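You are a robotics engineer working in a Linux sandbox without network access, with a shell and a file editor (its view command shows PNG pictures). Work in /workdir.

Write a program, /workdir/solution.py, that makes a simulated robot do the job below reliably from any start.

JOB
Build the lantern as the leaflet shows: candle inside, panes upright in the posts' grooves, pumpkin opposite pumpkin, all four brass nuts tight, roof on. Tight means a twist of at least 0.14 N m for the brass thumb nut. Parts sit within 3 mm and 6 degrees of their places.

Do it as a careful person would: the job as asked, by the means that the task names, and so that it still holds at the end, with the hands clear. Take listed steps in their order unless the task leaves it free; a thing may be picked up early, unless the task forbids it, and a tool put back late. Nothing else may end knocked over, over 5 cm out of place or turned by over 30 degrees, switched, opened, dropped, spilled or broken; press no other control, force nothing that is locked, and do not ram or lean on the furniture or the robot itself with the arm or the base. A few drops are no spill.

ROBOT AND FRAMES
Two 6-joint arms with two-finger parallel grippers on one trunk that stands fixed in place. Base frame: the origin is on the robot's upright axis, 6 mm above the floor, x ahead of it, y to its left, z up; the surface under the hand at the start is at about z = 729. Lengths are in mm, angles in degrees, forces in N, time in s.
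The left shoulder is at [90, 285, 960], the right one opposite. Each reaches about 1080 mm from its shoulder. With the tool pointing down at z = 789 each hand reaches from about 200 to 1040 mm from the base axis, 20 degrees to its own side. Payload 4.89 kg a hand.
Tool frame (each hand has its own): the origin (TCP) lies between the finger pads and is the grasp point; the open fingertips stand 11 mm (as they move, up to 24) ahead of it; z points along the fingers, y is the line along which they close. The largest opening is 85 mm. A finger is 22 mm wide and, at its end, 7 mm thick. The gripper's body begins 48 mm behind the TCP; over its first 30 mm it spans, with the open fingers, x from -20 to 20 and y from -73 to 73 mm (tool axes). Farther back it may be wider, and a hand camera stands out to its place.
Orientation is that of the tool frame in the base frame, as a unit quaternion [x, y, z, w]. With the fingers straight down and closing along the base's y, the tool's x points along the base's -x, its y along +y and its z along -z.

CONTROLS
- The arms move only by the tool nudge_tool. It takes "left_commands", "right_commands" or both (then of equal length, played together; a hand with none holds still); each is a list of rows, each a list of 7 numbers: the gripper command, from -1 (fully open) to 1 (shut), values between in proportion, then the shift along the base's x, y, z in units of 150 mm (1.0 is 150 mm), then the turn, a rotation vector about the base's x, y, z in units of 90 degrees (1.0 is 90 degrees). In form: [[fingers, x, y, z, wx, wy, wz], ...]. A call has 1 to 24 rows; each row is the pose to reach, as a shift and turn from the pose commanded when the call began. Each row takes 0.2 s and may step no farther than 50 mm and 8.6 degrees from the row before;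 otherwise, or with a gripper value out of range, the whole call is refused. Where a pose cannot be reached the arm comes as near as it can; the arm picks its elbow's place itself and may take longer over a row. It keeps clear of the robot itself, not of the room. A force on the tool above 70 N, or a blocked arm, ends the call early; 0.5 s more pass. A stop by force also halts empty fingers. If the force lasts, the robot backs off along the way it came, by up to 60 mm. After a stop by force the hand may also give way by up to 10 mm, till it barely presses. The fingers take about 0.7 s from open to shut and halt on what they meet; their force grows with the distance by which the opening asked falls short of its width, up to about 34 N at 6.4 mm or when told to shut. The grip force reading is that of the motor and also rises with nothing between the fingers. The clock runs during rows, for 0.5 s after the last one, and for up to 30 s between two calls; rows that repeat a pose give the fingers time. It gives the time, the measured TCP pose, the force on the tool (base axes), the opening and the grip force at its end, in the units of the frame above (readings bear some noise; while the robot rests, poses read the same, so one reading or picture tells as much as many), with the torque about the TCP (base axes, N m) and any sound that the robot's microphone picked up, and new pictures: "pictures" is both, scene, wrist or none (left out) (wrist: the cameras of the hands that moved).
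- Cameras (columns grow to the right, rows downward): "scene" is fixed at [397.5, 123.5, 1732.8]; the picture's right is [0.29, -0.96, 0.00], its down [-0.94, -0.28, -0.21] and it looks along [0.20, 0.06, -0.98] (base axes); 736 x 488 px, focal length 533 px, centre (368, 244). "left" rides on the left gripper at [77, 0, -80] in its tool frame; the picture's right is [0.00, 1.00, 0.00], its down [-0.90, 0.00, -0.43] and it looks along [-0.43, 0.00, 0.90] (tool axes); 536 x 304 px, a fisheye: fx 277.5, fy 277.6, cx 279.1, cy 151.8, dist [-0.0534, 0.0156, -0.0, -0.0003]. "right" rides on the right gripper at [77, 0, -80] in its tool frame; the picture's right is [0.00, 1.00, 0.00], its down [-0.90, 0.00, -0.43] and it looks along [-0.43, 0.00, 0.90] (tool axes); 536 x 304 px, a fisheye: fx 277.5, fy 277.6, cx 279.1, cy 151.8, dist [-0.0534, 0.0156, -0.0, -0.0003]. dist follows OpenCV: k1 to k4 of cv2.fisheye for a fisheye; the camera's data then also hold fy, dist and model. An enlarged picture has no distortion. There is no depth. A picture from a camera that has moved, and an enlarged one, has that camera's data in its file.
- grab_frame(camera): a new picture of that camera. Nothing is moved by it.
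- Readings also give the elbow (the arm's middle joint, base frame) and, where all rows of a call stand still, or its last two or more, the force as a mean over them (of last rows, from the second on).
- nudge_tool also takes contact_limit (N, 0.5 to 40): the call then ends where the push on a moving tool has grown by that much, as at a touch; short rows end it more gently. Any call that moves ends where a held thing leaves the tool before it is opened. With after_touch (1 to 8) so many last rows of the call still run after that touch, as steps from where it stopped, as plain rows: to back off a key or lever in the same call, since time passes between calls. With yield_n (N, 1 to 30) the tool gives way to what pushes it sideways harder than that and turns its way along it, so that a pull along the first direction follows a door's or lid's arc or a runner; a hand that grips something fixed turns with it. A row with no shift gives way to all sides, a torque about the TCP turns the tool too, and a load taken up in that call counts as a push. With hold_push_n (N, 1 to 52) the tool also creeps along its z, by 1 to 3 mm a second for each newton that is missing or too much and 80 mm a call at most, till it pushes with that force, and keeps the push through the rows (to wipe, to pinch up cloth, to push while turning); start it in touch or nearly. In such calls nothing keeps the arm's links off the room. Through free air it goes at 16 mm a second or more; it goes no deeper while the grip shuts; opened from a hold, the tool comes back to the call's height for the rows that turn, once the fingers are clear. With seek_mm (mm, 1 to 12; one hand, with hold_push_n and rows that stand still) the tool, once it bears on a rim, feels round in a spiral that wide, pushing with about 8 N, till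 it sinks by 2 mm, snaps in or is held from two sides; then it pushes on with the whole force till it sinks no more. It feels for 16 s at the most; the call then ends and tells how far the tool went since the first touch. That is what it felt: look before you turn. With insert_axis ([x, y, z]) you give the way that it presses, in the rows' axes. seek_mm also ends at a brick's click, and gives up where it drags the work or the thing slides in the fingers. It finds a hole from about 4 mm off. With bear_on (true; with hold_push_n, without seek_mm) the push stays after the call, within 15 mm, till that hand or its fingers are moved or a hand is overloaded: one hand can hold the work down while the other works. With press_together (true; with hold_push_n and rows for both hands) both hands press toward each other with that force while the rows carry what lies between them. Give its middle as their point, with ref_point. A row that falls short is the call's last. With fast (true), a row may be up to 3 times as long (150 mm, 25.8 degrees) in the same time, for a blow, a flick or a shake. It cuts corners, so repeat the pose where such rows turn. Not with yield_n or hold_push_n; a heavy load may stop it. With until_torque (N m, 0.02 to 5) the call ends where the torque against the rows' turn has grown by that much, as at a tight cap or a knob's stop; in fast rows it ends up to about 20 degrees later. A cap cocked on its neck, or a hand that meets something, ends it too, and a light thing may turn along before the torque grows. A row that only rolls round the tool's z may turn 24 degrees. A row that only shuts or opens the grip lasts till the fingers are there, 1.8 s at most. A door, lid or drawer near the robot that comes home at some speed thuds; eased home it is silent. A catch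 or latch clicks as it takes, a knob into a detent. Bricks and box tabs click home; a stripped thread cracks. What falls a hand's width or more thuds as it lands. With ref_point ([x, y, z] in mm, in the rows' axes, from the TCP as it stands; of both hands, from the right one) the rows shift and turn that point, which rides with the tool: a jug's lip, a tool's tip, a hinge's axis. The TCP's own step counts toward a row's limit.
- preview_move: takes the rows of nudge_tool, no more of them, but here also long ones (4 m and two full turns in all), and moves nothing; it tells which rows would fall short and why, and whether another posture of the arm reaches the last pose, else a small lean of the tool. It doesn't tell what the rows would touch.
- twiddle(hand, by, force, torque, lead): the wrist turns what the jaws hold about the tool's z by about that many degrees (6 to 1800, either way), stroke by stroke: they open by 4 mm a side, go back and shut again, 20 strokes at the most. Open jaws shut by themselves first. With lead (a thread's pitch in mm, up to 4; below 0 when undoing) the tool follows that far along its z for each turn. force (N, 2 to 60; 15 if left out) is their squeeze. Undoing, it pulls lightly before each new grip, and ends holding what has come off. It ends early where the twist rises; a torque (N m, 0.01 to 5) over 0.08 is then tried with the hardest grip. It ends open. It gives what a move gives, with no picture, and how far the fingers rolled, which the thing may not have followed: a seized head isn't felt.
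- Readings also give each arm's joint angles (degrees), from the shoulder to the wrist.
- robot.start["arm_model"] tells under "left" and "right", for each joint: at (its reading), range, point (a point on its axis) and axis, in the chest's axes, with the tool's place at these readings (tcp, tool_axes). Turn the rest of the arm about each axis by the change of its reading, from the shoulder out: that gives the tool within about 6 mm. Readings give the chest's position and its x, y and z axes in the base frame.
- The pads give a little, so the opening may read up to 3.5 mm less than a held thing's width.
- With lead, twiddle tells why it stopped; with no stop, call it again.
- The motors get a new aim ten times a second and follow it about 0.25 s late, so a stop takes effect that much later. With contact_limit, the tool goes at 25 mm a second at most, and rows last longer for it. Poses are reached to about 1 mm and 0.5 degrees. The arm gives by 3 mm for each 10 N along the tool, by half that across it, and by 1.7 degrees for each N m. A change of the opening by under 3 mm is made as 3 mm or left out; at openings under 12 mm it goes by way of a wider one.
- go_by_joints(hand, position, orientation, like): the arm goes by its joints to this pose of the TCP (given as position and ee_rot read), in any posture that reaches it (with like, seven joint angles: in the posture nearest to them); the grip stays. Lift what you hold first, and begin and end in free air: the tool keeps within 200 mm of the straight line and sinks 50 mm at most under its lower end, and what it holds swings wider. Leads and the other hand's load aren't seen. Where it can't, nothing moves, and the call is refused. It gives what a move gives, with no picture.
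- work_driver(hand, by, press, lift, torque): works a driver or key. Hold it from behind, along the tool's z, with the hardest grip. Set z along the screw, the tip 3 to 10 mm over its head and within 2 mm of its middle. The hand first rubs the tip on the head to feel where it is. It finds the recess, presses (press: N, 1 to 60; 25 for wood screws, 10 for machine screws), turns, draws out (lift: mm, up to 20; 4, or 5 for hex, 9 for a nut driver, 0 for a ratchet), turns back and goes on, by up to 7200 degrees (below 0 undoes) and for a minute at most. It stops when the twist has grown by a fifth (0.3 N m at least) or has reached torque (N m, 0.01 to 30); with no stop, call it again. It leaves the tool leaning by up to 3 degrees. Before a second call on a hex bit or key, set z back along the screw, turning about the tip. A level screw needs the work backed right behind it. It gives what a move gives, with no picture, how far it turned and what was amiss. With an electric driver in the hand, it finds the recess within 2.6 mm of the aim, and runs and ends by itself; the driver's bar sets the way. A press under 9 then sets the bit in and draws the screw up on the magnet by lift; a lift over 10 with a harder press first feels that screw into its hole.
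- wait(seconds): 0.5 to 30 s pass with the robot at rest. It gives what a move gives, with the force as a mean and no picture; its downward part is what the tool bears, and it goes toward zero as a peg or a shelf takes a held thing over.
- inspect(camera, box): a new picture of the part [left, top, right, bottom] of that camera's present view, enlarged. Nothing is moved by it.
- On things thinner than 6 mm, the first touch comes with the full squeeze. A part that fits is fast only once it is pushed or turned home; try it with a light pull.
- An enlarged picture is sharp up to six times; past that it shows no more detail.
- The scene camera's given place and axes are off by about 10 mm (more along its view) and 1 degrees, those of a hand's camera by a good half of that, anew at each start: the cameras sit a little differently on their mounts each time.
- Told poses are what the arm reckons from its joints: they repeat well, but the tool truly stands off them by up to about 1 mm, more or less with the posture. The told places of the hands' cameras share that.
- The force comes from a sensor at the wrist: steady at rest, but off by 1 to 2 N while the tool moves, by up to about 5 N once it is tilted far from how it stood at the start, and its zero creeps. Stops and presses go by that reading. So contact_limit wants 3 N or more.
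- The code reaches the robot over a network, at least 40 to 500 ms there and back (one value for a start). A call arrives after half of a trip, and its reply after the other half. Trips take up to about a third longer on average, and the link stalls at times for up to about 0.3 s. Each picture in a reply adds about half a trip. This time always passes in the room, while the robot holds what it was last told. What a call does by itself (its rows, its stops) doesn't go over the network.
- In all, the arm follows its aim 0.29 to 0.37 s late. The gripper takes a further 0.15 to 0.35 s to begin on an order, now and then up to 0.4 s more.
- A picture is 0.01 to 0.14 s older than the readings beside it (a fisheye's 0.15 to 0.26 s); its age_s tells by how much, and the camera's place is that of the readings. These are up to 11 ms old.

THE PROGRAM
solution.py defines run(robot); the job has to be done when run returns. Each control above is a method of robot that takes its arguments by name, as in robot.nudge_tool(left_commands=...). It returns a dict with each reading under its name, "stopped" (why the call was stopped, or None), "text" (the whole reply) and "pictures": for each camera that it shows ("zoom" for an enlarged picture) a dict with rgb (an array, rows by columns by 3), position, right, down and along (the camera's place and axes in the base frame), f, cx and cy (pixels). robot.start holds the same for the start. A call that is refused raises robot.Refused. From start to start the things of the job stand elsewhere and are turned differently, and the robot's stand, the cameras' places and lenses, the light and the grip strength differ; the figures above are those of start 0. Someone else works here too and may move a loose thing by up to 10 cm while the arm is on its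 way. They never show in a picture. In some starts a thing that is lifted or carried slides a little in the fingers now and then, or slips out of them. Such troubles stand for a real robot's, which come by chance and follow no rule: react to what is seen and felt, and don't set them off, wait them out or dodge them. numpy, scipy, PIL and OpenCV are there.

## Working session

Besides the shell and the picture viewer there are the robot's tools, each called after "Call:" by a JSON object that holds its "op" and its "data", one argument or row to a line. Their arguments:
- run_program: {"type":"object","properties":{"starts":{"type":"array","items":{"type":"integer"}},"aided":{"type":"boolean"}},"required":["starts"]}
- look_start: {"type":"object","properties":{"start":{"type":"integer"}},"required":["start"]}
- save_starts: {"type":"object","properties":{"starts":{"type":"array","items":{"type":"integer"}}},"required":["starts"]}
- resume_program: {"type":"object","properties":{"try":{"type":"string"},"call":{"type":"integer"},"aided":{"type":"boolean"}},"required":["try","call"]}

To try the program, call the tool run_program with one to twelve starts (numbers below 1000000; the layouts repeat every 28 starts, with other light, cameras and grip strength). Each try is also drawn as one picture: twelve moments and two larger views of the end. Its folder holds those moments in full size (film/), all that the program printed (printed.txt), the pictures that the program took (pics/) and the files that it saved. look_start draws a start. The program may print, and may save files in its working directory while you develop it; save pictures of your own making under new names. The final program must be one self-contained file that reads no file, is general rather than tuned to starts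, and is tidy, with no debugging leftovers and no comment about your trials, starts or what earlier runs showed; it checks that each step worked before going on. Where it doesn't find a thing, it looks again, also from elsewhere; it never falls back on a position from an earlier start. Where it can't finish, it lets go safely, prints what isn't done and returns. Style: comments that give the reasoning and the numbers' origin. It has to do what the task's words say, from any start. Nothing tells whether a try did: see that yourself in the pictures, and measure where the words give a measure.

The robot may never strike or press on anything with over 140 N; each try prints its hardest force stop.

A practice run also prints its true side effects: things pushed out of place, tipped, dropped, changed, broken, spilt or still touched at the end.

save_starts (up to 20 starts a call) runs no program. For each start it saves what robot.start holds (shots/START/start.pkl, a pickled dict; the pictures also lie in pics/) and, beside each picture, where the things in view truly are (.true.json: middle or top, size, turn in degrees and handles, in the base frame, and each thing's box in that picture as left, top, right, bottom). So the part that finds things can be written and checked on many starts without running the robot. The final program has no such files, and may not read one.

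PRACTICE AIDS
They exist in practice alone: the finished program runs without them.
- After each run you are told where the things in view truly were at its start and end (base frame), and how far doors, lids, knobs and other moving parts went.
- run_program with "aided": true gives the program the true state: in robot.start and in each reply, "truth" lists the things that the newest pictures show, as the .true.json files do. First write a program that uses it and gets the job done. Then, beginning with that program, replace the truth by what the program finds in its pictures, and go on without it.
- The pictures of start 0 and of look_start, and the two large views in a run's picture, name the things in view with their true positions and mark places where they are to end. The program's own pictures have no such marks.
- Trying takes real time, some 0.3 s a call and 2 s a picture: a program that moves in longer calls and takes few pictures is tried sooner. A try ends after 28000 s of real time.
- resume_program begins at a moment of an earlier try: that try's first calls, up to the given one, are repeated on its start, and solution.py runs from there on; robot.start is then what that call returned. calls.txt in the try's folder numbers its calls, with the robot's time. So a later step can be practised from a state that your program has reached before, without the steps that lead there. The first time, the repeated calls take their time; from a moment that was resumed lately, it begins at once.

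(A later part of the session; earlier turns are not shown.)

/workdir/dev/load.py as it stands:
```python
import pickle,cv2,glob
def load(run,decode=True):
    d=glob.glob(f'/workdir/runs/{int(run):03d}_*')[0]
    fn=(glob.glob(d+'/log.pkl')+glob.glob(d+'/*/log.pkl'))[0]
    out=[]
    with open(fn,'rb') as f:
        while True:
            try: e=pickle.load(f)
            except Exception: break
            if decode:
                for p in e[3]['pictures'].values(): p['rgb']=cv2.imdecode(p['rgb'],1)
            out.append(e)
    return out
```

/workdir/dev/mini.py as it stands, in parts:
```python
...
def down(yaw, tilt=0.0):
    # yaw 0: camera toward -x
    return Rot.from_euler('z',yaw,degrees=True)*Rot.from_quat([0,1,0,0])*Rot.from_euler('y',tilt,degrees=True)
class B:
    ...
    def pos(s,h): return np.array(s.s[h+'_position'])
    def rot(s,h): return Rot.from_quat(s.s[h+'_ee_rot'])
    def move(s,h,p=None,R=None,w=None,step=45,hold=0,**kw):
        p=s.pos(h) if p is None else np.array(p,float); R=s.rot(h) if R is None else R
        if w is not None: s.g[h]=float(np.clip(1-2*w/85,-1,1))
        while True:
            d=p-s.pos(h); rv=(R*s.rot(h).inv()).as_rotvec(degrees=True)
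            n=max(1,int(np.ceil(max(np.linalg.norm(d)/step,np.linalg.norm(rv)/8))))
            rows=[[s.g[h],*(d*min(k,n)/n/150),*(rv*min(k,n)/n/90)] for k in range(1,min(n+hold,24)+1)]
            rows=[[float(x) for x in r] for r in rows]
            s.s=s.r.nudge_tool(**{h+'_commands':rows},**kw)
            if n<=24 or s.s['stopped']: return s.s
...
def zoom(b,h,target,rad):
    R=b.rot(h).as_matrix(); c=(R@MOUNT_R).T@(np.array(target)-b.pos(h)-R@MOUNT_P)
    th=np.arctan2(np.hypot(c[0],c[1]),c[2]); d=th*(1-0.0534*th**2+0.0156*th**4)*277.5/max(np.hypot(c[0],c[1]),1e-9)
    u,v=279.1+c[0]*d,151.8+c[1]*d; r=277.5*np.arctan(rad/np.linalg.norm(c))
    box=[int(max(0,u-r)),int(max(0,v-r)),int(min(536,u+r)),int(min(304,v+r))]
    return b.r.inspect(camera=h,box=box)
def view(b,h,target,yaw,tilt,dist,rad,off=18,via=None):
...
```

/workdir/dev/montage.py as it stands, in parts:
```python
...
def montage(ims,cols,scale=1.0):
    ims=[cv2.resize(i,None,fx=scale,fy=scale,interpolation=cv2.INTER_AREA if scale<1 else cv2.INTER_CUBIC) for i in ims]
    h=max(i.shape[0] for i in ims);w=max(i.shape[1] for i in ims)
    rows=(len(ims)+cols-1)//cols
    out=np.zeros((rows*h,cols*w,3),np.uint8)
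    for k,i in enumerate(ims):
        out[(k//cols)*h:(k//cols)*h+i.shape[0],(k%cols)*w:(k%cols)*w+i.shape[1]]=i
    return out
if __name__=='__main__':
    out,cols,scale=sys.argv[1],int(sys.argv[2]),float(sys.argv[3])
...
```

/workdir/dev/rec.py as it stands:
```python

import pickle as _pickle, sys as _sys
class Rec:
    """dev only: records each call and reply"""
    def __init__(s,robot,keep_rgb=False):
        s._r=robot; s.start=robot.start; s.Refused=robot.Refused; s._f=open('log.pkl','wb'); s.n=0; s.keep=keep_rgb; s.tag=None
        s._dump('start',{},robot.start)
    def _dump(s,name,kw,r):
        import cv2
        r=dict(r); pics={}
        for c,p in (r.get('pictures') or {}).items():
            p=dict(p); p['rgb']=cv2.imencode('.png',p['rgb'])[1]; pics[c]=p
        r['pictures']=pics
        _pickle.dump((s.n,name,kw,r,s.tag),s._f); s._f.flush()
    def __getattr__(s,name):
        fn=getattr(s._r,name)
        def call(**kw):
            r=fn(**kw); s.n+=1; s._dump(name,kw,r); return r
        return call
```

Call:
{"op": "run_program", "data": {
  "starts": [22],
  "aided": true
}}

```text
start 22: the program ran to its end; ended at 269 s after 184 calls; force stops 0; side effects: none; picture: runs/005_start22/film.png
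truly, at the start (base frame, mm): lantern base middle [567.0, 238.0, 792.0], turned 14.0 degrees; grooved post middle [560.0, 469.0, 775.0], turned -83.0 degrees; grooved post middle [518.0, 566.0, 775.0], turned 14.0 degrees; grooved post middle [682.0, 514.0, 775.0], turned -70.0 degrees; grooved post middle [691.0, 473.0, 775.0], turned -155.0 degrees; pumpkin pane middle [571.0, 386.0, 779.0], turned -84.0 degrees; leaf pane middle [527.0, 382.0, 779.0], turned -84.0 degrees; pumpkin pane middle [615.0, 391.0, 779.0], turned -84.0 degrees; leaf pane middle [659.0, 395.0, 779.0], turned -84.0 degrees; battery candle middle [749.0, 109.0, 761.0], turned -150.0 degrees; lantern frame middle [450.0, 28.0, 735.0], turned -32.0 degrees; lantern roof middle [658.0, 96.0, 751.0], turned 76.0 degrees; brass thumb nut middle [614.0, -23.0, 740.0], turned 70.0 degrees; brass thumb nut middle [564.0, -131.0, 740.0], turned 11.0 degrees; brass thumb nut middle [679.0, -118.0, 740.0], turned -117.0 degrees; brass thumb nut middle [661.0, 3.0, 740.0], turned 130.0 degrees
truly, at the end (base frame, mm): lantern base middle [567.0, 238.0, 792.0], turned 14.0 degrees; grooved post middle [560.0, 469.0, 775.0], turned -83.0 degrees; grooved post middle [518.0, 566.0, 775.0], turned 14.0 degrees; grooved post middle [682.0, 514.0, 775.0], turned -70.0 degrees; grooved post middle [691.0, 473.0, 775.0], turned -155.0 degrees; pumpkin pane middle [571.0, 386.0, 779.0], turned -84.0 degrees; leaf pane middle [527.0, 382.0, 779.0], turned -84.0 degrees; pumpkin pane middle [615.0, 391.0, 779.0], turned -84.0 degrees; leaf pane middle [659.0, 395.0, 779.0], turned -84.0 degrees; battery candle middle [749.0, 109.0, 761.0], turned -150.0 degrees; lantern frame middle [450.0, 28.0, 735.0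], turned -32.0 degrees; lantern roof middle [658.0, 96.0, 751.0], turned 76.0 degrees; brass thumb nut middle [614.0, -23.0, 740.0], turned 70.0 degrees; brass thumb nut middle [564.0, -131.0, 740.0], turned 11.0 degrees; brass thumb nut middle [679.0, -118.0, 740.0], turned -117.0 degrees; brass thumb nut middle [661.0, 3.0, 740.0], turned 130.0 degrees
[0.1, 0, 0] [330.2, 330.0, 800.8] [0.706, 0.708, 0.004, -0.004] [0.2, -0.3, -0.4] [0.05, 0.02, 0.03] 221.8
[0.2, 0, 0] [330.1, 330.0, 800.8] [0.706, 0.708, 0.004, -0.004] [0.1, -0.2, -0.4] [0.03, 0.01, 0.03] 223.0
[0.5, 0, 0] [331.2, 330.0, 800.6] [0.706, 0.708, 0.004, -0.004] [0.1, -0.5, -0.4] [0.08, 0.01, 0.03] 224.2
[-0.2, 0, 0] [331.2, 330.1, 800.6] [0.706, 0.708, 0.004, -0.004] [-0.1, -0.2, -0.6] [0.03, -0.02, 0.02] 225.4
[-0.5, 0, 0] [330.1, 329.9, 800.6] [0.706, 0.708, 0.004, -0.004] [-0.1, -0.1, -0.7] [0.01, -0.02, 0.01] 226.7
[0, 0.2, 0] [330.1, 329.9, 800.6] [0.706, 0.708, 0.004, -0.004] [-0.4, 0.0, -0.7] [0.0, -0.05, 0.01] 227.8
[0, -0.2, 0] [330.1, 329.9, 800.6] [0.706, 0.708, 0.004, -0.004] [-0.2, -0.3, -0.8] [0.04, -0.03, 0.02] 229.0
[0, -0.5, 0] [330.1, 329.9, 800.6] [0.706, 0.708, 0.004, -0.004] [-0.2, -0.2, -0.6] [0.02, -0.03, 0.01] 230.2
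[0, 0, 0.3] [330.1, 329.9, 800.6] [0.706, 0.708, 0.004, -0.004] [-0.3, 0.3, -0.6] [-0.04, -0.05, 0.01] 231.4
[0, 0, -0.3] [330.1, 329.9, 800.6] [0.706, 0.708, 0.004, -0.004] [-0.3, 0.0, -0.5] [-0.01, -0.04, 0.01] 232.6
[0, 0, 0] [330.1, 329.9, 800.6] [0.706, 0.708, 0.004, -0.004] [-0.2, 0.0, -0.5] [-0.01, -0.02, 0.01] 233.8
[0, 0, 0] [330.1, 329.9, 800.6] [0.706, 0.708, 0.004, -0.004] [-0.3, -0.3, -0.6] [0.04, -0.04, 0.01] 234.9
clock: 239.2
left_position: [329.8, 330.2, 754.4]
left_ee_rot: [0.706, 0.708, 0.003, -0.004]
left_ft_force: [-0.2, 0.1, -0.7]
left_ft_torque: [-0.01, -0.04, 0.02]
left_width: 0.0
left_grasp_force: 17.7
left_joint angles: [-9.1, 9.3, 0.0, 158.4, 167.8, 90.6, -98.9]
left_elbow: [129.0, 424.0, 1379.3]
right_position: [449.7, -350.0, 1049.9]
right_ee_rot: [0.0, 1.0, 0.0, 0.0]
right_ft_force: [-0.2, -0.5, 0.6]
right_ft_torque: [0.06, -0.01, 0.01]
right_width: 85.2
right_grasp_force: 0.0
right_joint angles: [-9.6, -15.2, 0.0, 116.7, 101.5, 90.0, -9.6]
right_elbow: [-48.9, -395.1, 1369.9]
left joints
```

```bash
cd /workdir; ls runs/005*; du -sh runs/005*; cat runs/005*/printed.txt
```

```text
calls.txt
film
film.png
log.pkl
pics
printed.txt
solution.py
46M	runs/005_start22
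[0.1, 0, 0] [330.2, 330.0, 800.8] [0.706, 0.708, 0.004, -0.004] [0.2, -0.3, -0.4] [0.05, 0.02, 0.03] 221.8
[0.2, 0, 0] [330.1, 330.0, 800.8] [0.706, 0.708, 0.004, -0.004] [0.1, -0.2, -0.4] [0.03, 0.01, 0.03] 223.0
[0.5, 0, 0] [331.2, 330.0, 800.6] [0.706, 0.708, 0.004, -0.004] [0.1, -0.5, -0.4] [0.08, 0.01, 0.03] 224.2
[-0.2, 0, 0] [331.2, 330.1, 800.6] [0.706, 0.708, 0.004, -0.004] [-0.1, -0.2, -0.6] [0.03, -0.02, 0.02] 225.4
[-0.5, 0, 0] [330.1, 329.9, 800.6] [0.706, 0.708, 0.004, -0.004] [-0.1, -0.1, -0.7] [0.01, -0.02, 0.01] 226.7
[0, 0.2, 0] [330.1, 329.9, 800.6] [0.706, 0.708, 0.004, -0.004] [-0.4, 0.0, -0.7] [0.0, -0.05, 0.01] 227.8
[0, -0.2, 0] [330.1, 329.9, 800.6] [0.706, 0.708, 0.004, -0.004] [-0.2, -0.3, -0.8] [0.04, -0.03, 0.02] 229.0
[0, -0.5, 0] [330.1, 329.9, 800.6] [0.706, 0.708, 0.004, -0.004] [-0.2, -0.2, -0.6] [0.02, -0.03, 0.01] 230.2
[0, 0, 0.3] [330.1, 329.9, 800.6] [0.706, 0.708, 0.004, -0.004] [-0.3, 0.3, -0.6] [-0.04, -0.05, 0.01] 231.4
[0, 0, -0.3] [330.1, 329.9, 800.6] [0.706, 0.708, 0.004, -0.004] [-0.3, 0.0, -0.5] [-0.01, -0.04, 0.01] 232.6
[0, 0, 0] [330.1, 329.9, 800.6] [0.706, 0.708, 0.004, -0.004] [-0.2, 0.0, -0.5] [-0.01, -0.02, 0.01] 233.8
[0, 0, 0] [330.1, 329.9, 800.6] [0.706, 0.708, 0.004, -0.004] [-0.3, -0.3, -0.6] [0.04, -0.04, 0.01] 234.9
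clock: 239.2
left_position: [329.8, 330.2, 754.4]
left_ee_rot: [0.706, 0.708, 0.003, -0.004]
left_ft_force: [-0.2, 0.1, -0.7]
left_ft_torque: [-0.01, -0.04, 0.02]
left_width: 0.0
left_grasp_force: 17.7
left_joint angles: [-9.1, 9.3, 0.0, 158.4, 167.8, 90.6, -98.9]
left_elbow: [129.0, 424.0, 1379.3]
right_position: [449.7, -350.0, 1049.9]
right_ee_rot: [0.0, 1.0, 0.0, 0.0]
right_ft_force: [-0.2, -0.5, 0.6]
right_ft_torque: [0.06, -0.01, 0.01]
right_width: 85.2
right_grasp_force: 0.0
right_joint angles: [-9.6, -15.2, 0.0, 116.7, 101.5, 90.0, -9.6]
right_elbow: [-48.9, -395.1, 1369.9]
left joints
```

```bash
cd /workdir && python3 - <<'E'
import sys; sys.path.insert(0,'dev')
from load import *; from montage import *
L=load(5)
def ims(tags): return [p['rgb'][...,::-1] for e in L if e[4] in tags for p in e[3]['pictures'].values()]
cv2.imwrite('tmp/m1.png',montage(ims(['rod','post','roof','candle','nut']),6,0.6))
cv2.imwrite('tmp/m2.png',montage(ims(['gripper'])+ims(['fingers'])[0:1]+ims(['fingers'])[5::4],3,0.9))
for e in L:
    if e[4]=='touch': print(e[3]['stopped'])
print([e[3]['text'][-400:] for e in L if e[3]['stopped']])
E
```

```text
None
stopped in row 13 (left hand): the force on the tool changed by as much as was asked; the commanded pose now lies on the row's line, as far along as the tool got
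None
[", -15.2, 0.0, 116.7, 101.5, 90.0, -9.6]\nright_elbow: [-48.9, -395.1, 1369.9]\nleft joints allow a turn about the tool's z of: [70.0, -270.0]\nchest position: [0.2, -0.1, 960.0]\nchest axes: [[1.0, 0.0, 0.0], [0.0, 1.0, 0.0], [0.0, 0.0, 1.0]]\nstopped in row 13 (left hand): the force on the tool changed by as much as was asked; the commanded pose now lies on the row's line, as far along as the tool got"]
```

View /workdir/tmp/m1.png

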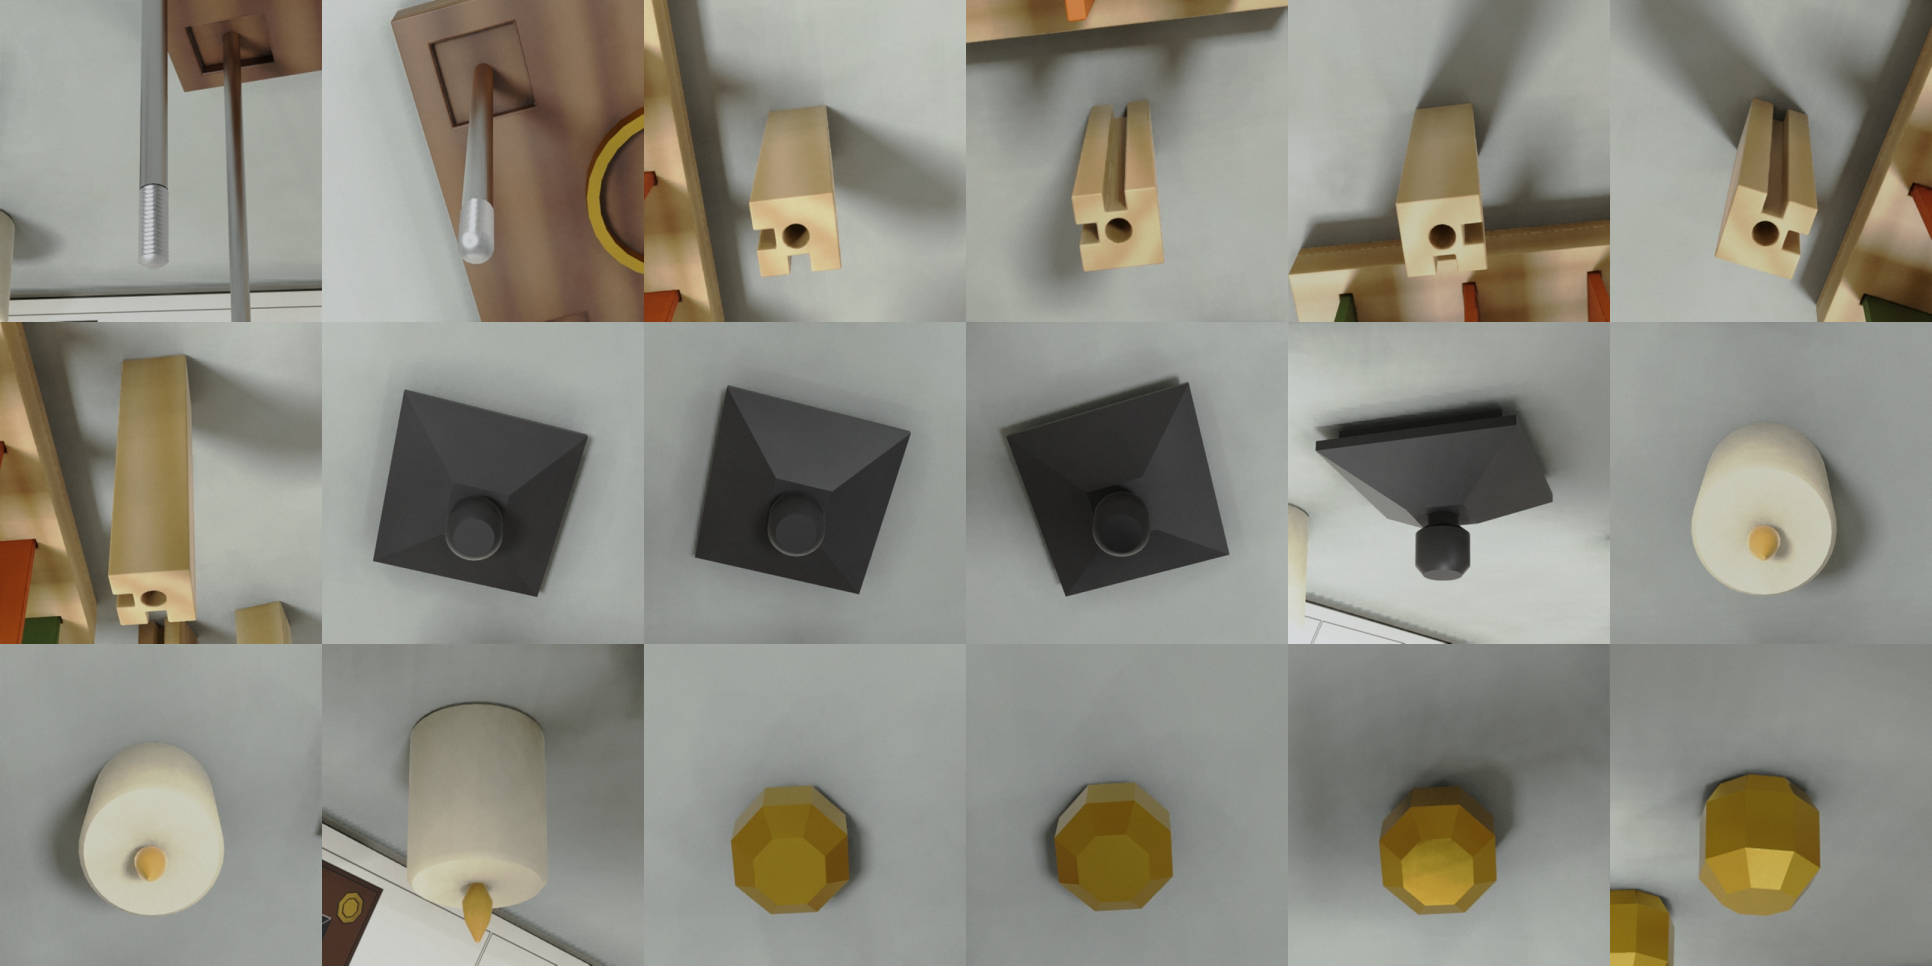

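View /workdir/tmp/m2.png

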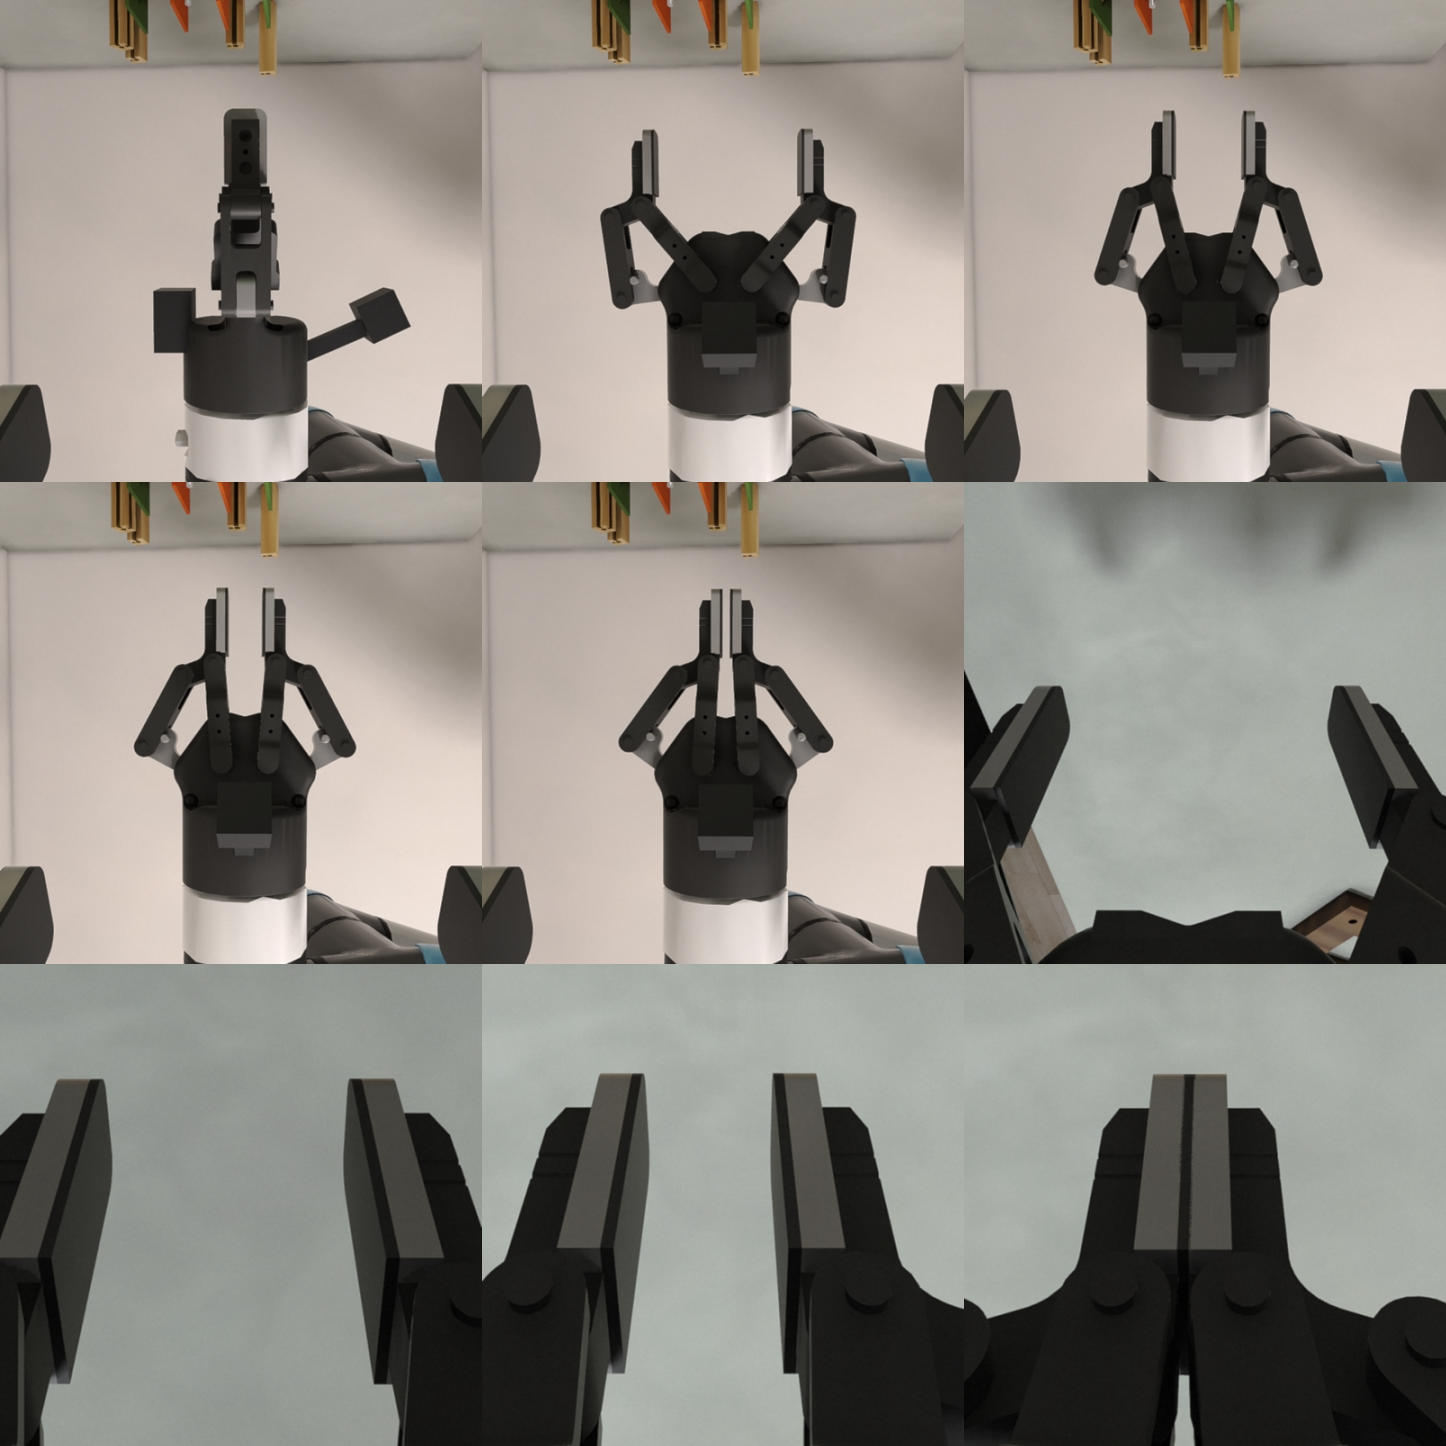

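```bash
cd /workdir && python3 - <<'E'
import sys; sys.path.insert(0,'dev')
from load import *
L=load(5)
for e in L:
    if e[4] in('zoomtest','rod') or (e[4]=='fingers' and e[0]<137):
        for p in e[3]['pictures'].values(): print(e[2],p['rgb'].shape,p['f'],p['cx'],p['cy'],p['along'],p['position'])
print([(round((1-e[2]['left_commands'][-1][0])*42.5,1),e[3]['left_width'],e[3]['left_grasp_force']) for e in L if e[4]=='fingers' and e[1]=='nudge_tool'])
print([k for k in L[5][3]], [k for k in L[4][3]])
E
```

```text
{'camera': 'left', 'box': [236, 71, 322, 158]} (536, 536, 3) 1641.4 268.6 499.0 [ 0.9098 -0.0017 -0.415 ] [401.9 188.1 930.2]
{'camera': 'left', 'box': [231, 70, 324, 162]} (536, 536, 3) 1527.4 277.5 475.5 [ 4.289e-01  1.000e-04 -9.034e-01] [497.  188.2 969.2]
{'camera': 'left', 'box': [254, 54, 302, 102]} (536, 536, 3) 1999.5 276.6 820.9 [ 4.289e-01  1.000e-04 -9.034e-01] [497.  188.2 969.2]
{'camera': 'left', 'box': [230, 30, 326, 125]} (536, 536, 3) 1395.6 274.0 671.1 [ 4.289e-01  1.000e-04 -9.034e-01] [497.  188.2 969.2]
{'camera': 'left', 'box': [196, 0, 360, 159]} (536, 536, 3) 767.5 271.7 505.9 [ 4.289e-01  1.000e-04 -9.034e-01] [497.  188.2 969.2]
{'camera': 'left'} (304, 536, 3) 277.5 279.1 151.8 [ 4.289e-01  1.000e-04 -9.034e-01] [497.  188.2 969.2]
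{'camera': 'left', 'box': [0, 0, 536, 304]} (536, 536, 3) 125.0 267.8 267.8 [ 4.289e-01  1.000e-04 -9.034e-01] [497.  188.2 969.2]
{'camera': 'left', 'box': [127, 0, 431, 304]} (536, 536, 3) 370.4 268.0 267.4 [ 4.289e-01  1.000e-04 -9.034e-01] [497.  188.2 969.2]
{'camera': 'left', 'box': [139, 150, 419, 304]} (536, 536, 3) 412.4 268.1 123.6 [ 6.000e-04 -4.291e-01 -9.032e-01] [329.8 407.3 880.9]
{'camera': 'left', 'box': [209, 164, 349, 304]} (536, 536, 3) 897.0 268.2 -39.5 [ 6.000e-04 -4.291e-01 -9.032e-01] [329.8 407.3 880.9]
[(85.0, 85.2, 0.1), (85.0, 85.2, 0.0), (85.0, 85.2, 0.1), (85.0, 85.2, 0.0), (60.0, 60.5, 0.0), (38.0, 38.5, 0.1), (31.0, 31.2, 0.1), (20.0, 20.0, 0.1), (4.0, 4.5, 0.0), (0.0, 0.0, 18.1)]
['stopped', 'text', '2.80 times; it has an f, cx and cy of its own', 'truth', 'pictures'] ['stopped', 'text', 'clock', 'left_position', 'left_ee_rot', 'left_ft_force', 'left_mean force', 'left_ft_torque', 'left_width', 'left_grasp_force', 'left_joint angles', 'left_elbow', 'right_position', 'right_ee_rot', 'right_ft_force', 'right_mean force', 'right_ft_torque', 'right_width', 'right_grasp_force', 'right_joint angles', 'right_elbow', "left joints allow a turn about the tool's z of", 'chest position', 'chest axes', 'truth', 'pictures']
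```

```bash
mkdir -p /workdir/src && cd /workdir && cat > dev/proto.py <<'E'
import numpy as np, cv2
from scipy.spatial import ConvexHull
from scipy.spatial.transform import Rotation
def pose(p=(0,0,0),yaw=0.0):
    T=np.eye(4); c,s=np.cos(np.radians(yaw)),np.sin(np.radians(yaw)); T[:2,:2]=[[c,-s],[s,c]]; T[:3,3]=p; return T
def twist(v):
    T=np.eye(4); T[:3,:3]=Rotation.from_rotvec(v[3:],degrees=True).as_matrix(); T[:3,3]=v[:3]; return T
def apply(T,p): return np.asarray(p)@T[:3,:3].T+T[:3,3]
inv=np.linalg.inv
class Shape:
    def __init__(s): s.solids=[]; s.P=[]; s.D=[]; s.limbs=[]
    def solid(s,v): s.solids.append(np.array(v,float))
    def line(s,a,b,n=12):
        a,b=np.array(a,float),np.array(b,float); t=np.linspace(.12,.88,n)[:,None]
        s.P.append(a+t*(b-a)); s.D.append(np.tile((b-a)/np.linalg.norm(b-a),(n,1)))
    def loop(s,xy,z,n=12):
        for a,b in zip(xy,np.roll(xy,-1,0)): s.line([*a,z],[*b,z],n)
    def circle(s,c,r,z,n=24):
        a=np.arange(n)*2*np.pi/n
        s.P.append(np.c_[c[0]+r*np.cos(a),c[1]+r*np.sin(a),np.full(n,z)]); s.D.append(np.c_[-np.sin(a),np.cos(a),0*a])
    def stack(s,levels,n=12,solid=True):
        for xy,z in levels: s.loop(xy,z,n)
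        for (a,z0),(b,z1) in zip(levels,levels[1:]):
            for p,q in zip(a,b): s.line([*p,z0],[*q,z1],n)
        if solid: s.solid([[*p,z] for xy,z in levels for p in xy])
    def cyl(s,c,r,z0,z1):
        s.limbs.append((np.array(c,float),r,z0,z1)); s.solid([[*(p+c),z] for p in ngon(r,16) for z in(z0,z1)])
    def edges(s,eye):
        P,D=list(s.P),list(s.D)
        for c,r,z0,z1 in s.limbs:
            e=eye[:2]-c; a0=np.arctan2(e[1],e[0]); da=np.arccos(min(1,r/np.linalg.norm(e)))
            for a in(a0-da,a0+da):
                z=z0+(z1-z0)*np.linspace(.1,.9,14)
                P.append(np.c_[0*z+c[0]+r*np.cos(a),0*z+c[1]+r*np.sin(a),z]); D.append(np.tile([0,0,1.],(14,1)))
        return np.vstack(P),np.vstack(D)
def sq(a,b=None,c=(0,0)): b=a if b is None else b; return np.array([[a,b],[-a,b],[-a,-b],[a,-b]])/2+c
def ngon(r,n,ph=0): a=np.radians(ph)+np.arange(n)*2*np.pi/n; return r*np.c_[np.cos(a),np.sin(a)]
def hidden(P,eye,solids):
    out=np.zeros(len(P),bool)
    for v in solids:
        E=ConvexHull(v).equations
        a=P@E[:,:3].T+E[:,3]+.1; b=eye@E[:,:3].T+E[:,3]+.1
        with np.errstate(all='ignore'): t=a/(a-b)
        t0=np.where(a>0,np.where(b>0,2,t),0).max(1); t1=np.where((a<=0)&(b>0),t,1).min(1)
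        out|=t0<t1
    return out
class View:
    def __init__(s,p,off=0.0):
        s.T=np.eye(4); s.T[:3,:3]=Rotation.from_matrix(np.c_[p['right'],p['down'],p['along']]).as_matrix(); s.T[:3,3]=p['position']
        s.f=p['f']; s.c=np.array([p['cx'],p['cy']])+off; s.rgb=p['rgb']
        lab=cv2.cvtColor(s.rgb.astype(np.float32)/255,cv2.COLOR_RGB2Lab); s.lab=cv2.GaussianBlur(lab,(0,0),0.9)
    def px(s,X): return X[:,:2]/X[:,2:]*s.f+s.c
    def match(s,u,n,R):
        o=np.arange(-R-2,R+3,1.0); t=np.c_[-n[:,1],n[:,0]]
        prof=0
        for k in(-2,0,2):
            q=(u[:,None]+k*t[:,None]+o[None,:,None]*n[:,None]).astype(np.float32)
            prof=prof+cv2.remap(s.lab,q[...,0],q[...,1],cv2.INTER_LINEAR,borderMode=cv2.BORDER_REPLICATE)/3
        g=np.linalg.norm(prof[:,2:]-prof[:,:-2],axis=2)/2
        m=g[:,1:-1]; pk=(m>=g[:,:-2])&(m>g[:,2:]); oo=o[2:-2]
        sc=np.sqrt(m)*pk*np.exp(-.5*(oo/R*1.2)**2); k=sc.argmax(1); i=np.arange(len(u))
        a,b,c=g[i,k],g[i,k+1],g[i,k+2]
        return oo[k]+np.clip(.5*(a-c)/np.minimum(a-2*b+c,-1e-6),-.5,.5), b*pk[i,k]
E
cat > dev/measure.py <<'E'
import sys; sys.path.insert(0,'/workdir/dev')
from load import *; from montage import *; from proto import *
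from scipy.optimize import least_squares
np.set_printoptions(precision=3,suppress=True,linewidth=170)
L=load(5)
def views(tags,off=0): return [View(p,off) for e in L if e[4] in tags and e[1]=='inspect' for p in e[3]['pictures'].values()]
def solve(vs,build,dims,x,E,freeE=False,Rs=(24,16,10,6,4,3,3),name='',fixz=False):
    keys=list(dims); p=np.r_[x,[dims[k] for k in keys],E]; p0=p.copy()
    def un(p): return pose(p[:3],p[3]),build(**dict(zip(keys,p[4:-6]))),twist(p[-6:])
    for R in Rs:
        T,S,Em=un(p); M=[]
        for v in vs:
            A=inv(v.T@Em)@T; eye=inv(A)[:3,3]; P,D=S.edges(eye)
            u=v.px(apply(A,P)); t=v.px(apply(A,P+.1*D))-u; n=np.c_[-t[:,1],t[:,0]]/np.linalg.norm(t,axis=1)[:,None]
            d,g=v.match(u,n,R); ok=~hidden(P,eye,S.solids)&(u.min(1)>3)&(u.max(1)<532)&(g>.5)
            M.append((ok,(u+d[:,None]*n)[ok],n[ok],np.minimum(g[ok]/3,1)))
        def res(p):
            T,S,Em=un(p); r=[]
            for v,(ok,q,n,w) in zip(vs,M):
                A=inv(v.T@Em)@T; P,D=S.edges(inv(A)[:3,3]); r.append(((v.px(apply(A,P[ok]))-q)*n).sum(1)*w)
            return np.concatenate(r)
        free=np.r_[np.ones(4),np.full(len(keys),R<=10),np.full(6,freeE)].astype(bool)
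        if fixz: free[2]=False
        def f(z):
            q=p.copy(); q[free]=z; return np.r_[res(q),(z-p0[free])*.05]
        p[free]=least_squares(f,p[free],loss='cauchy',f_scale=R/6,max_nfev=8).x
    r=res(p); T,S,Em=un(p); ims=[]; k=0; per=[]
    for v,(ok,q,n,w) in zip(vs,M):
        A=inv(v.T@Em)@T; eye=inv(A)[:3,3];P,D=S.edges(eye); im=v.rgb[...,::-1].copy()
        for u in v.px(apply(A,P[~hidden(P,eye,S.solids)])): cv2.circle(im,tuple(int(round(a*16)) for a in u),14,(255,0,0),-1,cv2.LINE_AA,4)
        ims.append(im); per.append(np.median(abs(r[k:k+len(w)]/w))); k+=len(w)
    print(name,'pose',p[:4],{k:round(float(a),2) for k,a in zip(keys,p[4:-6])},'E',p[-6:],'\n   med',np.array(per))
    return p,ims
def base(w=116,h=12,s=82,sock=21,ri=20,ro=23,rh=16,rr=2.5,top=124):
    S=Shape(); S.stack([(sq(w),0),(sq(w),h)],20)
    for c in sq(s): S.loop(sq(sock,c=c),h,6); S.cyl(c,rr,h,top)
    S.circle((0,0),ri,rh,40); S.circle((0,0),ro,rh,40)
    return S
def post(w=20,h=90,b=3.2,gw=5.5,gd=5):
    S=Shape(); a=w/2; g=gw/2
    S.stack([(np.array([[a,-a],[a,-g],[a-gd,-g],[a-gd,g],[a,g],[a,a],[g,a],[g,a-gd],[-g,a-gd],[-g,a],[-a,a],[-a,-a]]),z) for z in(0,h)],8); S.circle((0,0),b,h); return S
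def frame(w=110,h=10,win=48,s=82,r=3.3):
    S=Shape(); S.stack([(sq(w),0),(sq(w),h)],20); S.loop(sq(win),h)
    for c in sq(s): S.circle(c,r,h,16)
    return S
def roof(w=60,sp=46,z1=5,z2=7.5,t=18,z3=24,r=7.5,k0=30,k1=38,rt=5,top=41):
    S=Shape(); S.stack([(sq(sp),0),(sq(sp),z1)]); S.stack([(sq(w),z1),(sq(w),z2),(sq(t),z3)]); S.cyl((0,0),r,k0,k1); S.circle((0,0),rt,top); return S
def candle(r=19,h=45):
    S=Shape(); S.cyl((0,0),r,0,h); S.circle((0,0),r,0,40); S.circle((0,0),r,h,40); return S
def nut(r=10.8,r0=8,z1=3,z2=14,r3=6.5,h=19):
    S=Shape(); S.stack([(ngon(a,8,22.5),z) for a,z in((r0,0),(r,z1),(r,z2),(r3,h))],6); return S
def rack(l=176,w=84,h=18,pw=69,pt=4,top=92,d=44):
    S=Shape(); S.stack([(sq(w,l),0),(sq(w,l),h)],20)
    for k in(-1.5,-.5,.5,1.5): S.stack([(sq(pw,pt,(0,k*d)),z) for z in(h,top)])
    return S
import inspect
def dflt(f): return {k:v.default for k,v in inspect.signature(f).parameters.items()}
if __name__=='__main__':
    p,ims=solve(views(['frame']),frame,dflt(frame),[450,28,730,-32],np.zeros(6),True,name='frame',Rs=(30,24,16,10,6,4,3,3))
    p,ims2=solve(views(['base']),base,dflt(base),[567,238,730,14],p[-6:],True,name='base',Rs=(16,10,10,10,6,4,3,3))
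    cv2.imwrite('/workdir/tmp/m1.png',montage(ims[:1]+ims2[::2][:5],3))
E
time python3 dev/measure.py
```

```text
frame pose [450.479  27.544 729.524 -32.442] {'w': 107.54, 'h': 9.65, 'win': 49.64, 's': 78.28, 'r': 3.1} E [ 3.074 -7.005  1.009 -0.074 -0.317  0.249] 
   med [0.15  0.098 0.14  0.112]
base pose [567.69  237.423 730.789  14.093] {'w': 113.8, 'h': 17.37, 's': 78.64, 'sock': 21.5, 'ri': 19.44, 'ro': 22.66, 'rh': 23.4, 'rr': 2.28, 'top': 123.71} E [ 4.579 -6.093  0.734  0.013 -0.7    0.479] 
   med [0.279 0.235 0.234 0.317 0.416 0.345 0.241 0.546 0.318 0.321 0.337]
real	0m5.100s
user	0m8.761s
sys	0m0.176s
```

View /workdir/tmp/m1.png

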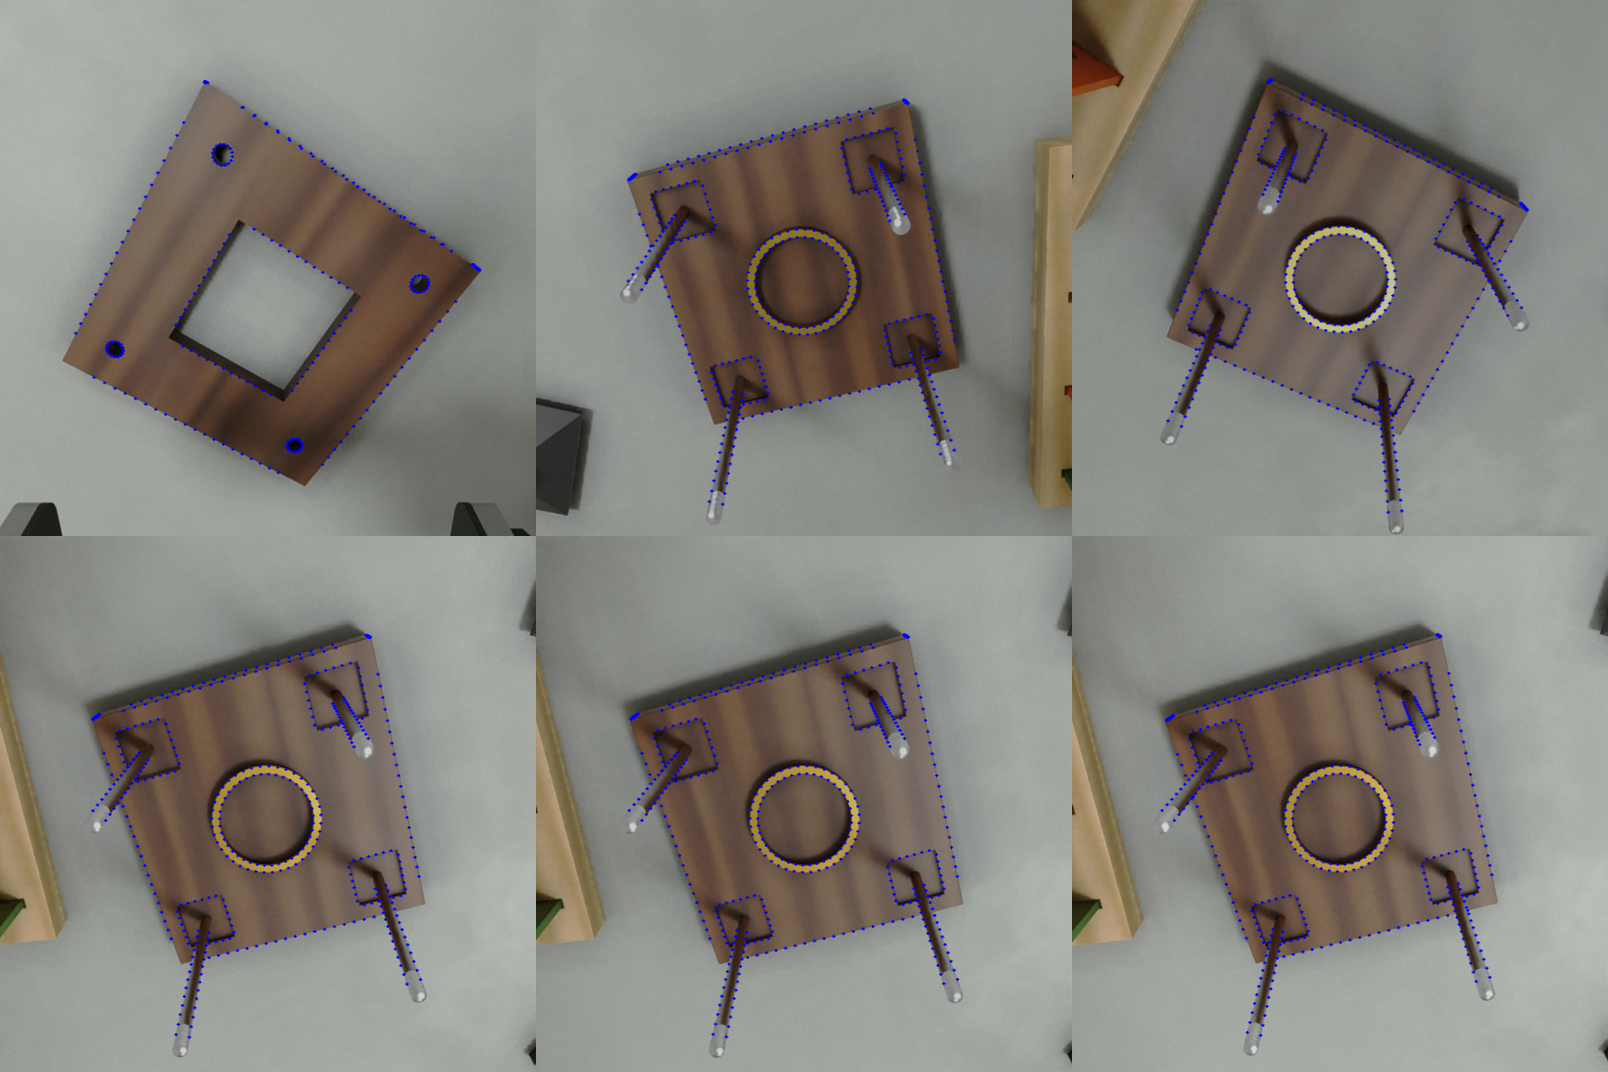

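```bash
cd /workdir && python3 - <<'E'
import sys; sys.path.insert(0,'dev')
from load import *
L=load(5,False)
for e in L:
    if e[4] in('base',) and e[1]=='nudge_tool': print(e[0],len(e[2]['left_commands']),e[3]['left_position'],e[3]['left_joint angles'],e[3]['stopped'],e[3]['text'].split('chest axes')[1][60:300])
E
python3 - <<'E'
import re
s=open('/workdir/dev/measure.py').read()
s=s.replace("p[4:-6]","p[4:-9]").replace("twist(p[-6:])","setk(p)").replace("np.full(6,freeE)","np.full(3,freeK),np.full(6,freeE)").replace("fixz=False)","fixz=False,freeK=False)").replace("'E',p[-6:]","'K',p[-9:-6],'E',p[-6:]")
s=s.replace("    def un(p)","""    for v in vs: v.f0,v.c0=v.f,v.c.copy()
    def setk(p):
        for v in vs: v.f=v.f0*(1+p[-9]/100); v.c=v.c0+p[-8:-6]*v.f0/277.5
        return twist(p[-6:])
    def un(p)""")
s=s[:s.index("if __name__")]
open('/workdir/dev/measure.py','w').write(s)
E
cat > tmp/a.py <<'E'
import sys; sys.path.insert(0,'/workdir/dev')
from measure import *
E=np.r_[0,0,0,4,-6.5,1,0,-.5,.4]
for K in (False,[1,0,0],True):
    p,ims=solve(views(['frame']),frame,dflt(frame),[450,28,730,-32],E,True,name='frame',Rs=(16,10,6,4,3,3),freeK=K)
    d=dflt(base); d.update(h=17.5,s=80,rh=23.5)
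    p,ims2=solve(views(['base']),base,d,[567,238,730,14],E,True,name='base',Rs=(16,10,10,10,6,4,3,3),freeK=K)
E
python3 tmp/a.py
```

```text
2 10 [551.7, 238.0, 985.9] [5.5, 6.3, 0.0, 107.0, 113.3, 90.0, 5.5] None 
4 13 [562.0, 251.7, 984.9] [4.0, 7.2, 0.0, 106.1, 113.1, 90.4, -65.9] None 
6 13 [578.2, 247.6, 984.9] [4.1, 9.3, 0.0, 103.6, 112.8, 89.9, -136.0] None 
8 23 [573.6, 240.2, 985.4] [5.1, 9.0, 0.0, 103.8, 112.7, 90.1, -175.4] None 
10 9 [573.8, 239.0, 985.6] [5.4, 9.2, 0.0, 103.6, 112.6, 90.6, -175.4] None 
12 24 [573.7, 238.3, 985.6] [5.5, 9.2, 0.0, 103.5, 112.6, 90.6, -175.3] None 
14 24 [573.8, 236.9, 985.7] [5.6, 9.3, 0.0, 103.5, 112.6, 90.6, -175.2] None 
16 24 [573.1, 236.1, 985.6] [6.0, 9.3, 0.0, 103.4, 112.5, 91.1, -175.4] None 
18 24 [573.4, 235.2, 985.3] [6.1, 9.4, 0.0, 103.3, 112.4, 91.0, -175.3] None 
20 20 [572.4, 233.1, 985.5] [6.5, 9.5, 0.0, 103.2, 112.3, 91.5, -175.3] None 
22 20 [510.1, 336.4, 974.3] [-20.3, -8.8, 0.0, 128.5, 124.2, 65.4, -79.3] None 
frame pose [450.479  27.544 729.523 -32.443] {'w': 107.54, 'h': 9.65, 'win': 49.64, 's': 78.27, 'r': 3.1} K [0. 0. 0.] E [ 3.075 -7.006  1.023 -0.074 -0.318  0.25 ] 
   med [0.148 0.098 0.141 0.113]
base pose [567.687 237.419 730.805  13.998] {'w': 113.75, 'h': 17.36, 's': 78.61, 'sock': 21.5, 'ri': 19.43, 'ro': 22.65, 'rh': 23.39, 'rr': 2.28, 'top': 135.02} K [0. 0. 0.] E [ 4.774 -6.013  0.855  0.028 -0.748  0.559] 
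   med [0.29  0.24  0.215 0.323 0.403 0.344 0.234 0.554 0.301 0.326 0.339]
frame pose [450.481  27.543 729.516 -32.436] {'w': 107.78, 'h': 9.65, 'win': 49.75, 's': 78.45, 'r': 3.11} K [-0.271  0.     0.   ] E [ 3.105 -6.986  1.084 -0.077 -0.325  0.248] 
   med [0.162 0.093 0.148 0.103]
base pose [567.672 237.454 731.036  14.134] {'w': 113.23, 'h': 17.17, 's': 78.25, 'sock': 21.39, 'ri': 19.33, 'ro': 22.53, 'rh': 23.33, 'rr': 2.28, 'top': 373.82} K [1.107 0.    0.   ] E [ 4.682 -5.403 -0.974  0.17  -0.713  0.439] 
   med [0.314 0.244 0.244 0.326 0.41  0.337 0.226 0.605 0.312 0.317 0.324]
frame pose [450.486  27.541 729.552 -32.412] {'w': 108.89, 'h': 9.8, 'win': 50.25, 's': 79.23, 'r': 3.14} K [-1.715  0.337 -2.724] E [ 3.143 -6.927  2.051  0.431 -0.264  0.221] 
   med [0.122 0.08  0.118 0.089]
base pose [567.662 237.433 730.86   14.029] {'w': 113.23, 'h': 17.56, 's': 78.14, 'sock': 21.38, 'ri': 19.32, 'ro': 22.52, 'rh': 23.65, 'rr': 2.27, 'top': 124.54} K [ 0.017 -1.651 -3.338] E [ 4.841 -6.847  3.223  0.601 -1.091  0.499] 
   med [0.287 0.31  0.254 0.305 0.391 0.295 0.215 0.531 0.252 0.267 0.317]
```

```bash
cd /workdir && python3 - <<'E'
s=open('dev/mini.py').read()
s=s.replace("""        while True:
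            d=p""","""        def yw(R): m=R.as_matrix(); return np.degrees(np.arctan2(-m[0,1],m[1,1]))
        if abs(yw(R)-yw(s.rot(h)))>150: s.move(h,None,down((yw(R)+yw(s.rot(h)))/2))
        while True:
            d=p""")
open('dev/mini.py','w').write(s)
E
cat dev/mini.py dev/rec.py > solution.py; cat >> solution.py <<'E'
def run(robot):
    robot=Rec(robot); b=B(robot)
    c=np.array([t for t in robot.start['truth'] if t['name']=='lantern base'][0]['centre'])-[0,0,12]
    b.move('right',[420,-400,1100])
    h='left'
    robot.tag='steps'
    aim=b.pos(h).copy(); rng=np.random.default_rng(0)
    def rows(ds):
        nonlocal aim
        b.s=robot.nudge_tool(left_commands=[[-1,*[float(x)/150 for x in d],0,0,0] for d in ds]); aim=aim+ds[-1]
        print(np.round(ds[-1],2),np.round(b.pos(h)-aim,2),b.s['left_ee_rot'],b.s['left_joint angles'])
    rows([np.array([0,0,-30.])]*3)
    for k in range(8): rows([np.array([.2,0,0])])
    for k in range(8): rows([np.array([0,-.2,0])])
    for k in range(6):
        d=np.r_[rng.normal(0,.3,2),0]; rows([d+[0,0,3],d,d])
    for k in range(6):
        d=np.r_[rng.normal(0,.3,2),-3]; rows([d,d])
    for k in range(3):
        d=np.r_[rng.normal(0,.3,2),-10]; rows([d*j/10 for j in range(1,11)])
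    robot.tag='base'
    b.move(h,[*b.pos(h)[:2],1050])
    for yaw,tilt,d in [(0,0,300),(-70,0,300),(-130,0,300),(70,0,300),(130,0,300),(0,0,240),(0,0,420),(0,-30,320),(0,15,300),(60,-25,320),(-60,-25,320)]:
        view(b,h,c,yaw,tilt,d,95)
    view(b,h,c,0,0,300,95); p=b.pos(h)
    for d in ([0,120,0],[0,-120,0],[-70,0,20],[40,0,0]):
        b.move(h,p+d,down(0),hold=4); zoom(b,h,c,95)
E
```

```text
(no output)
```

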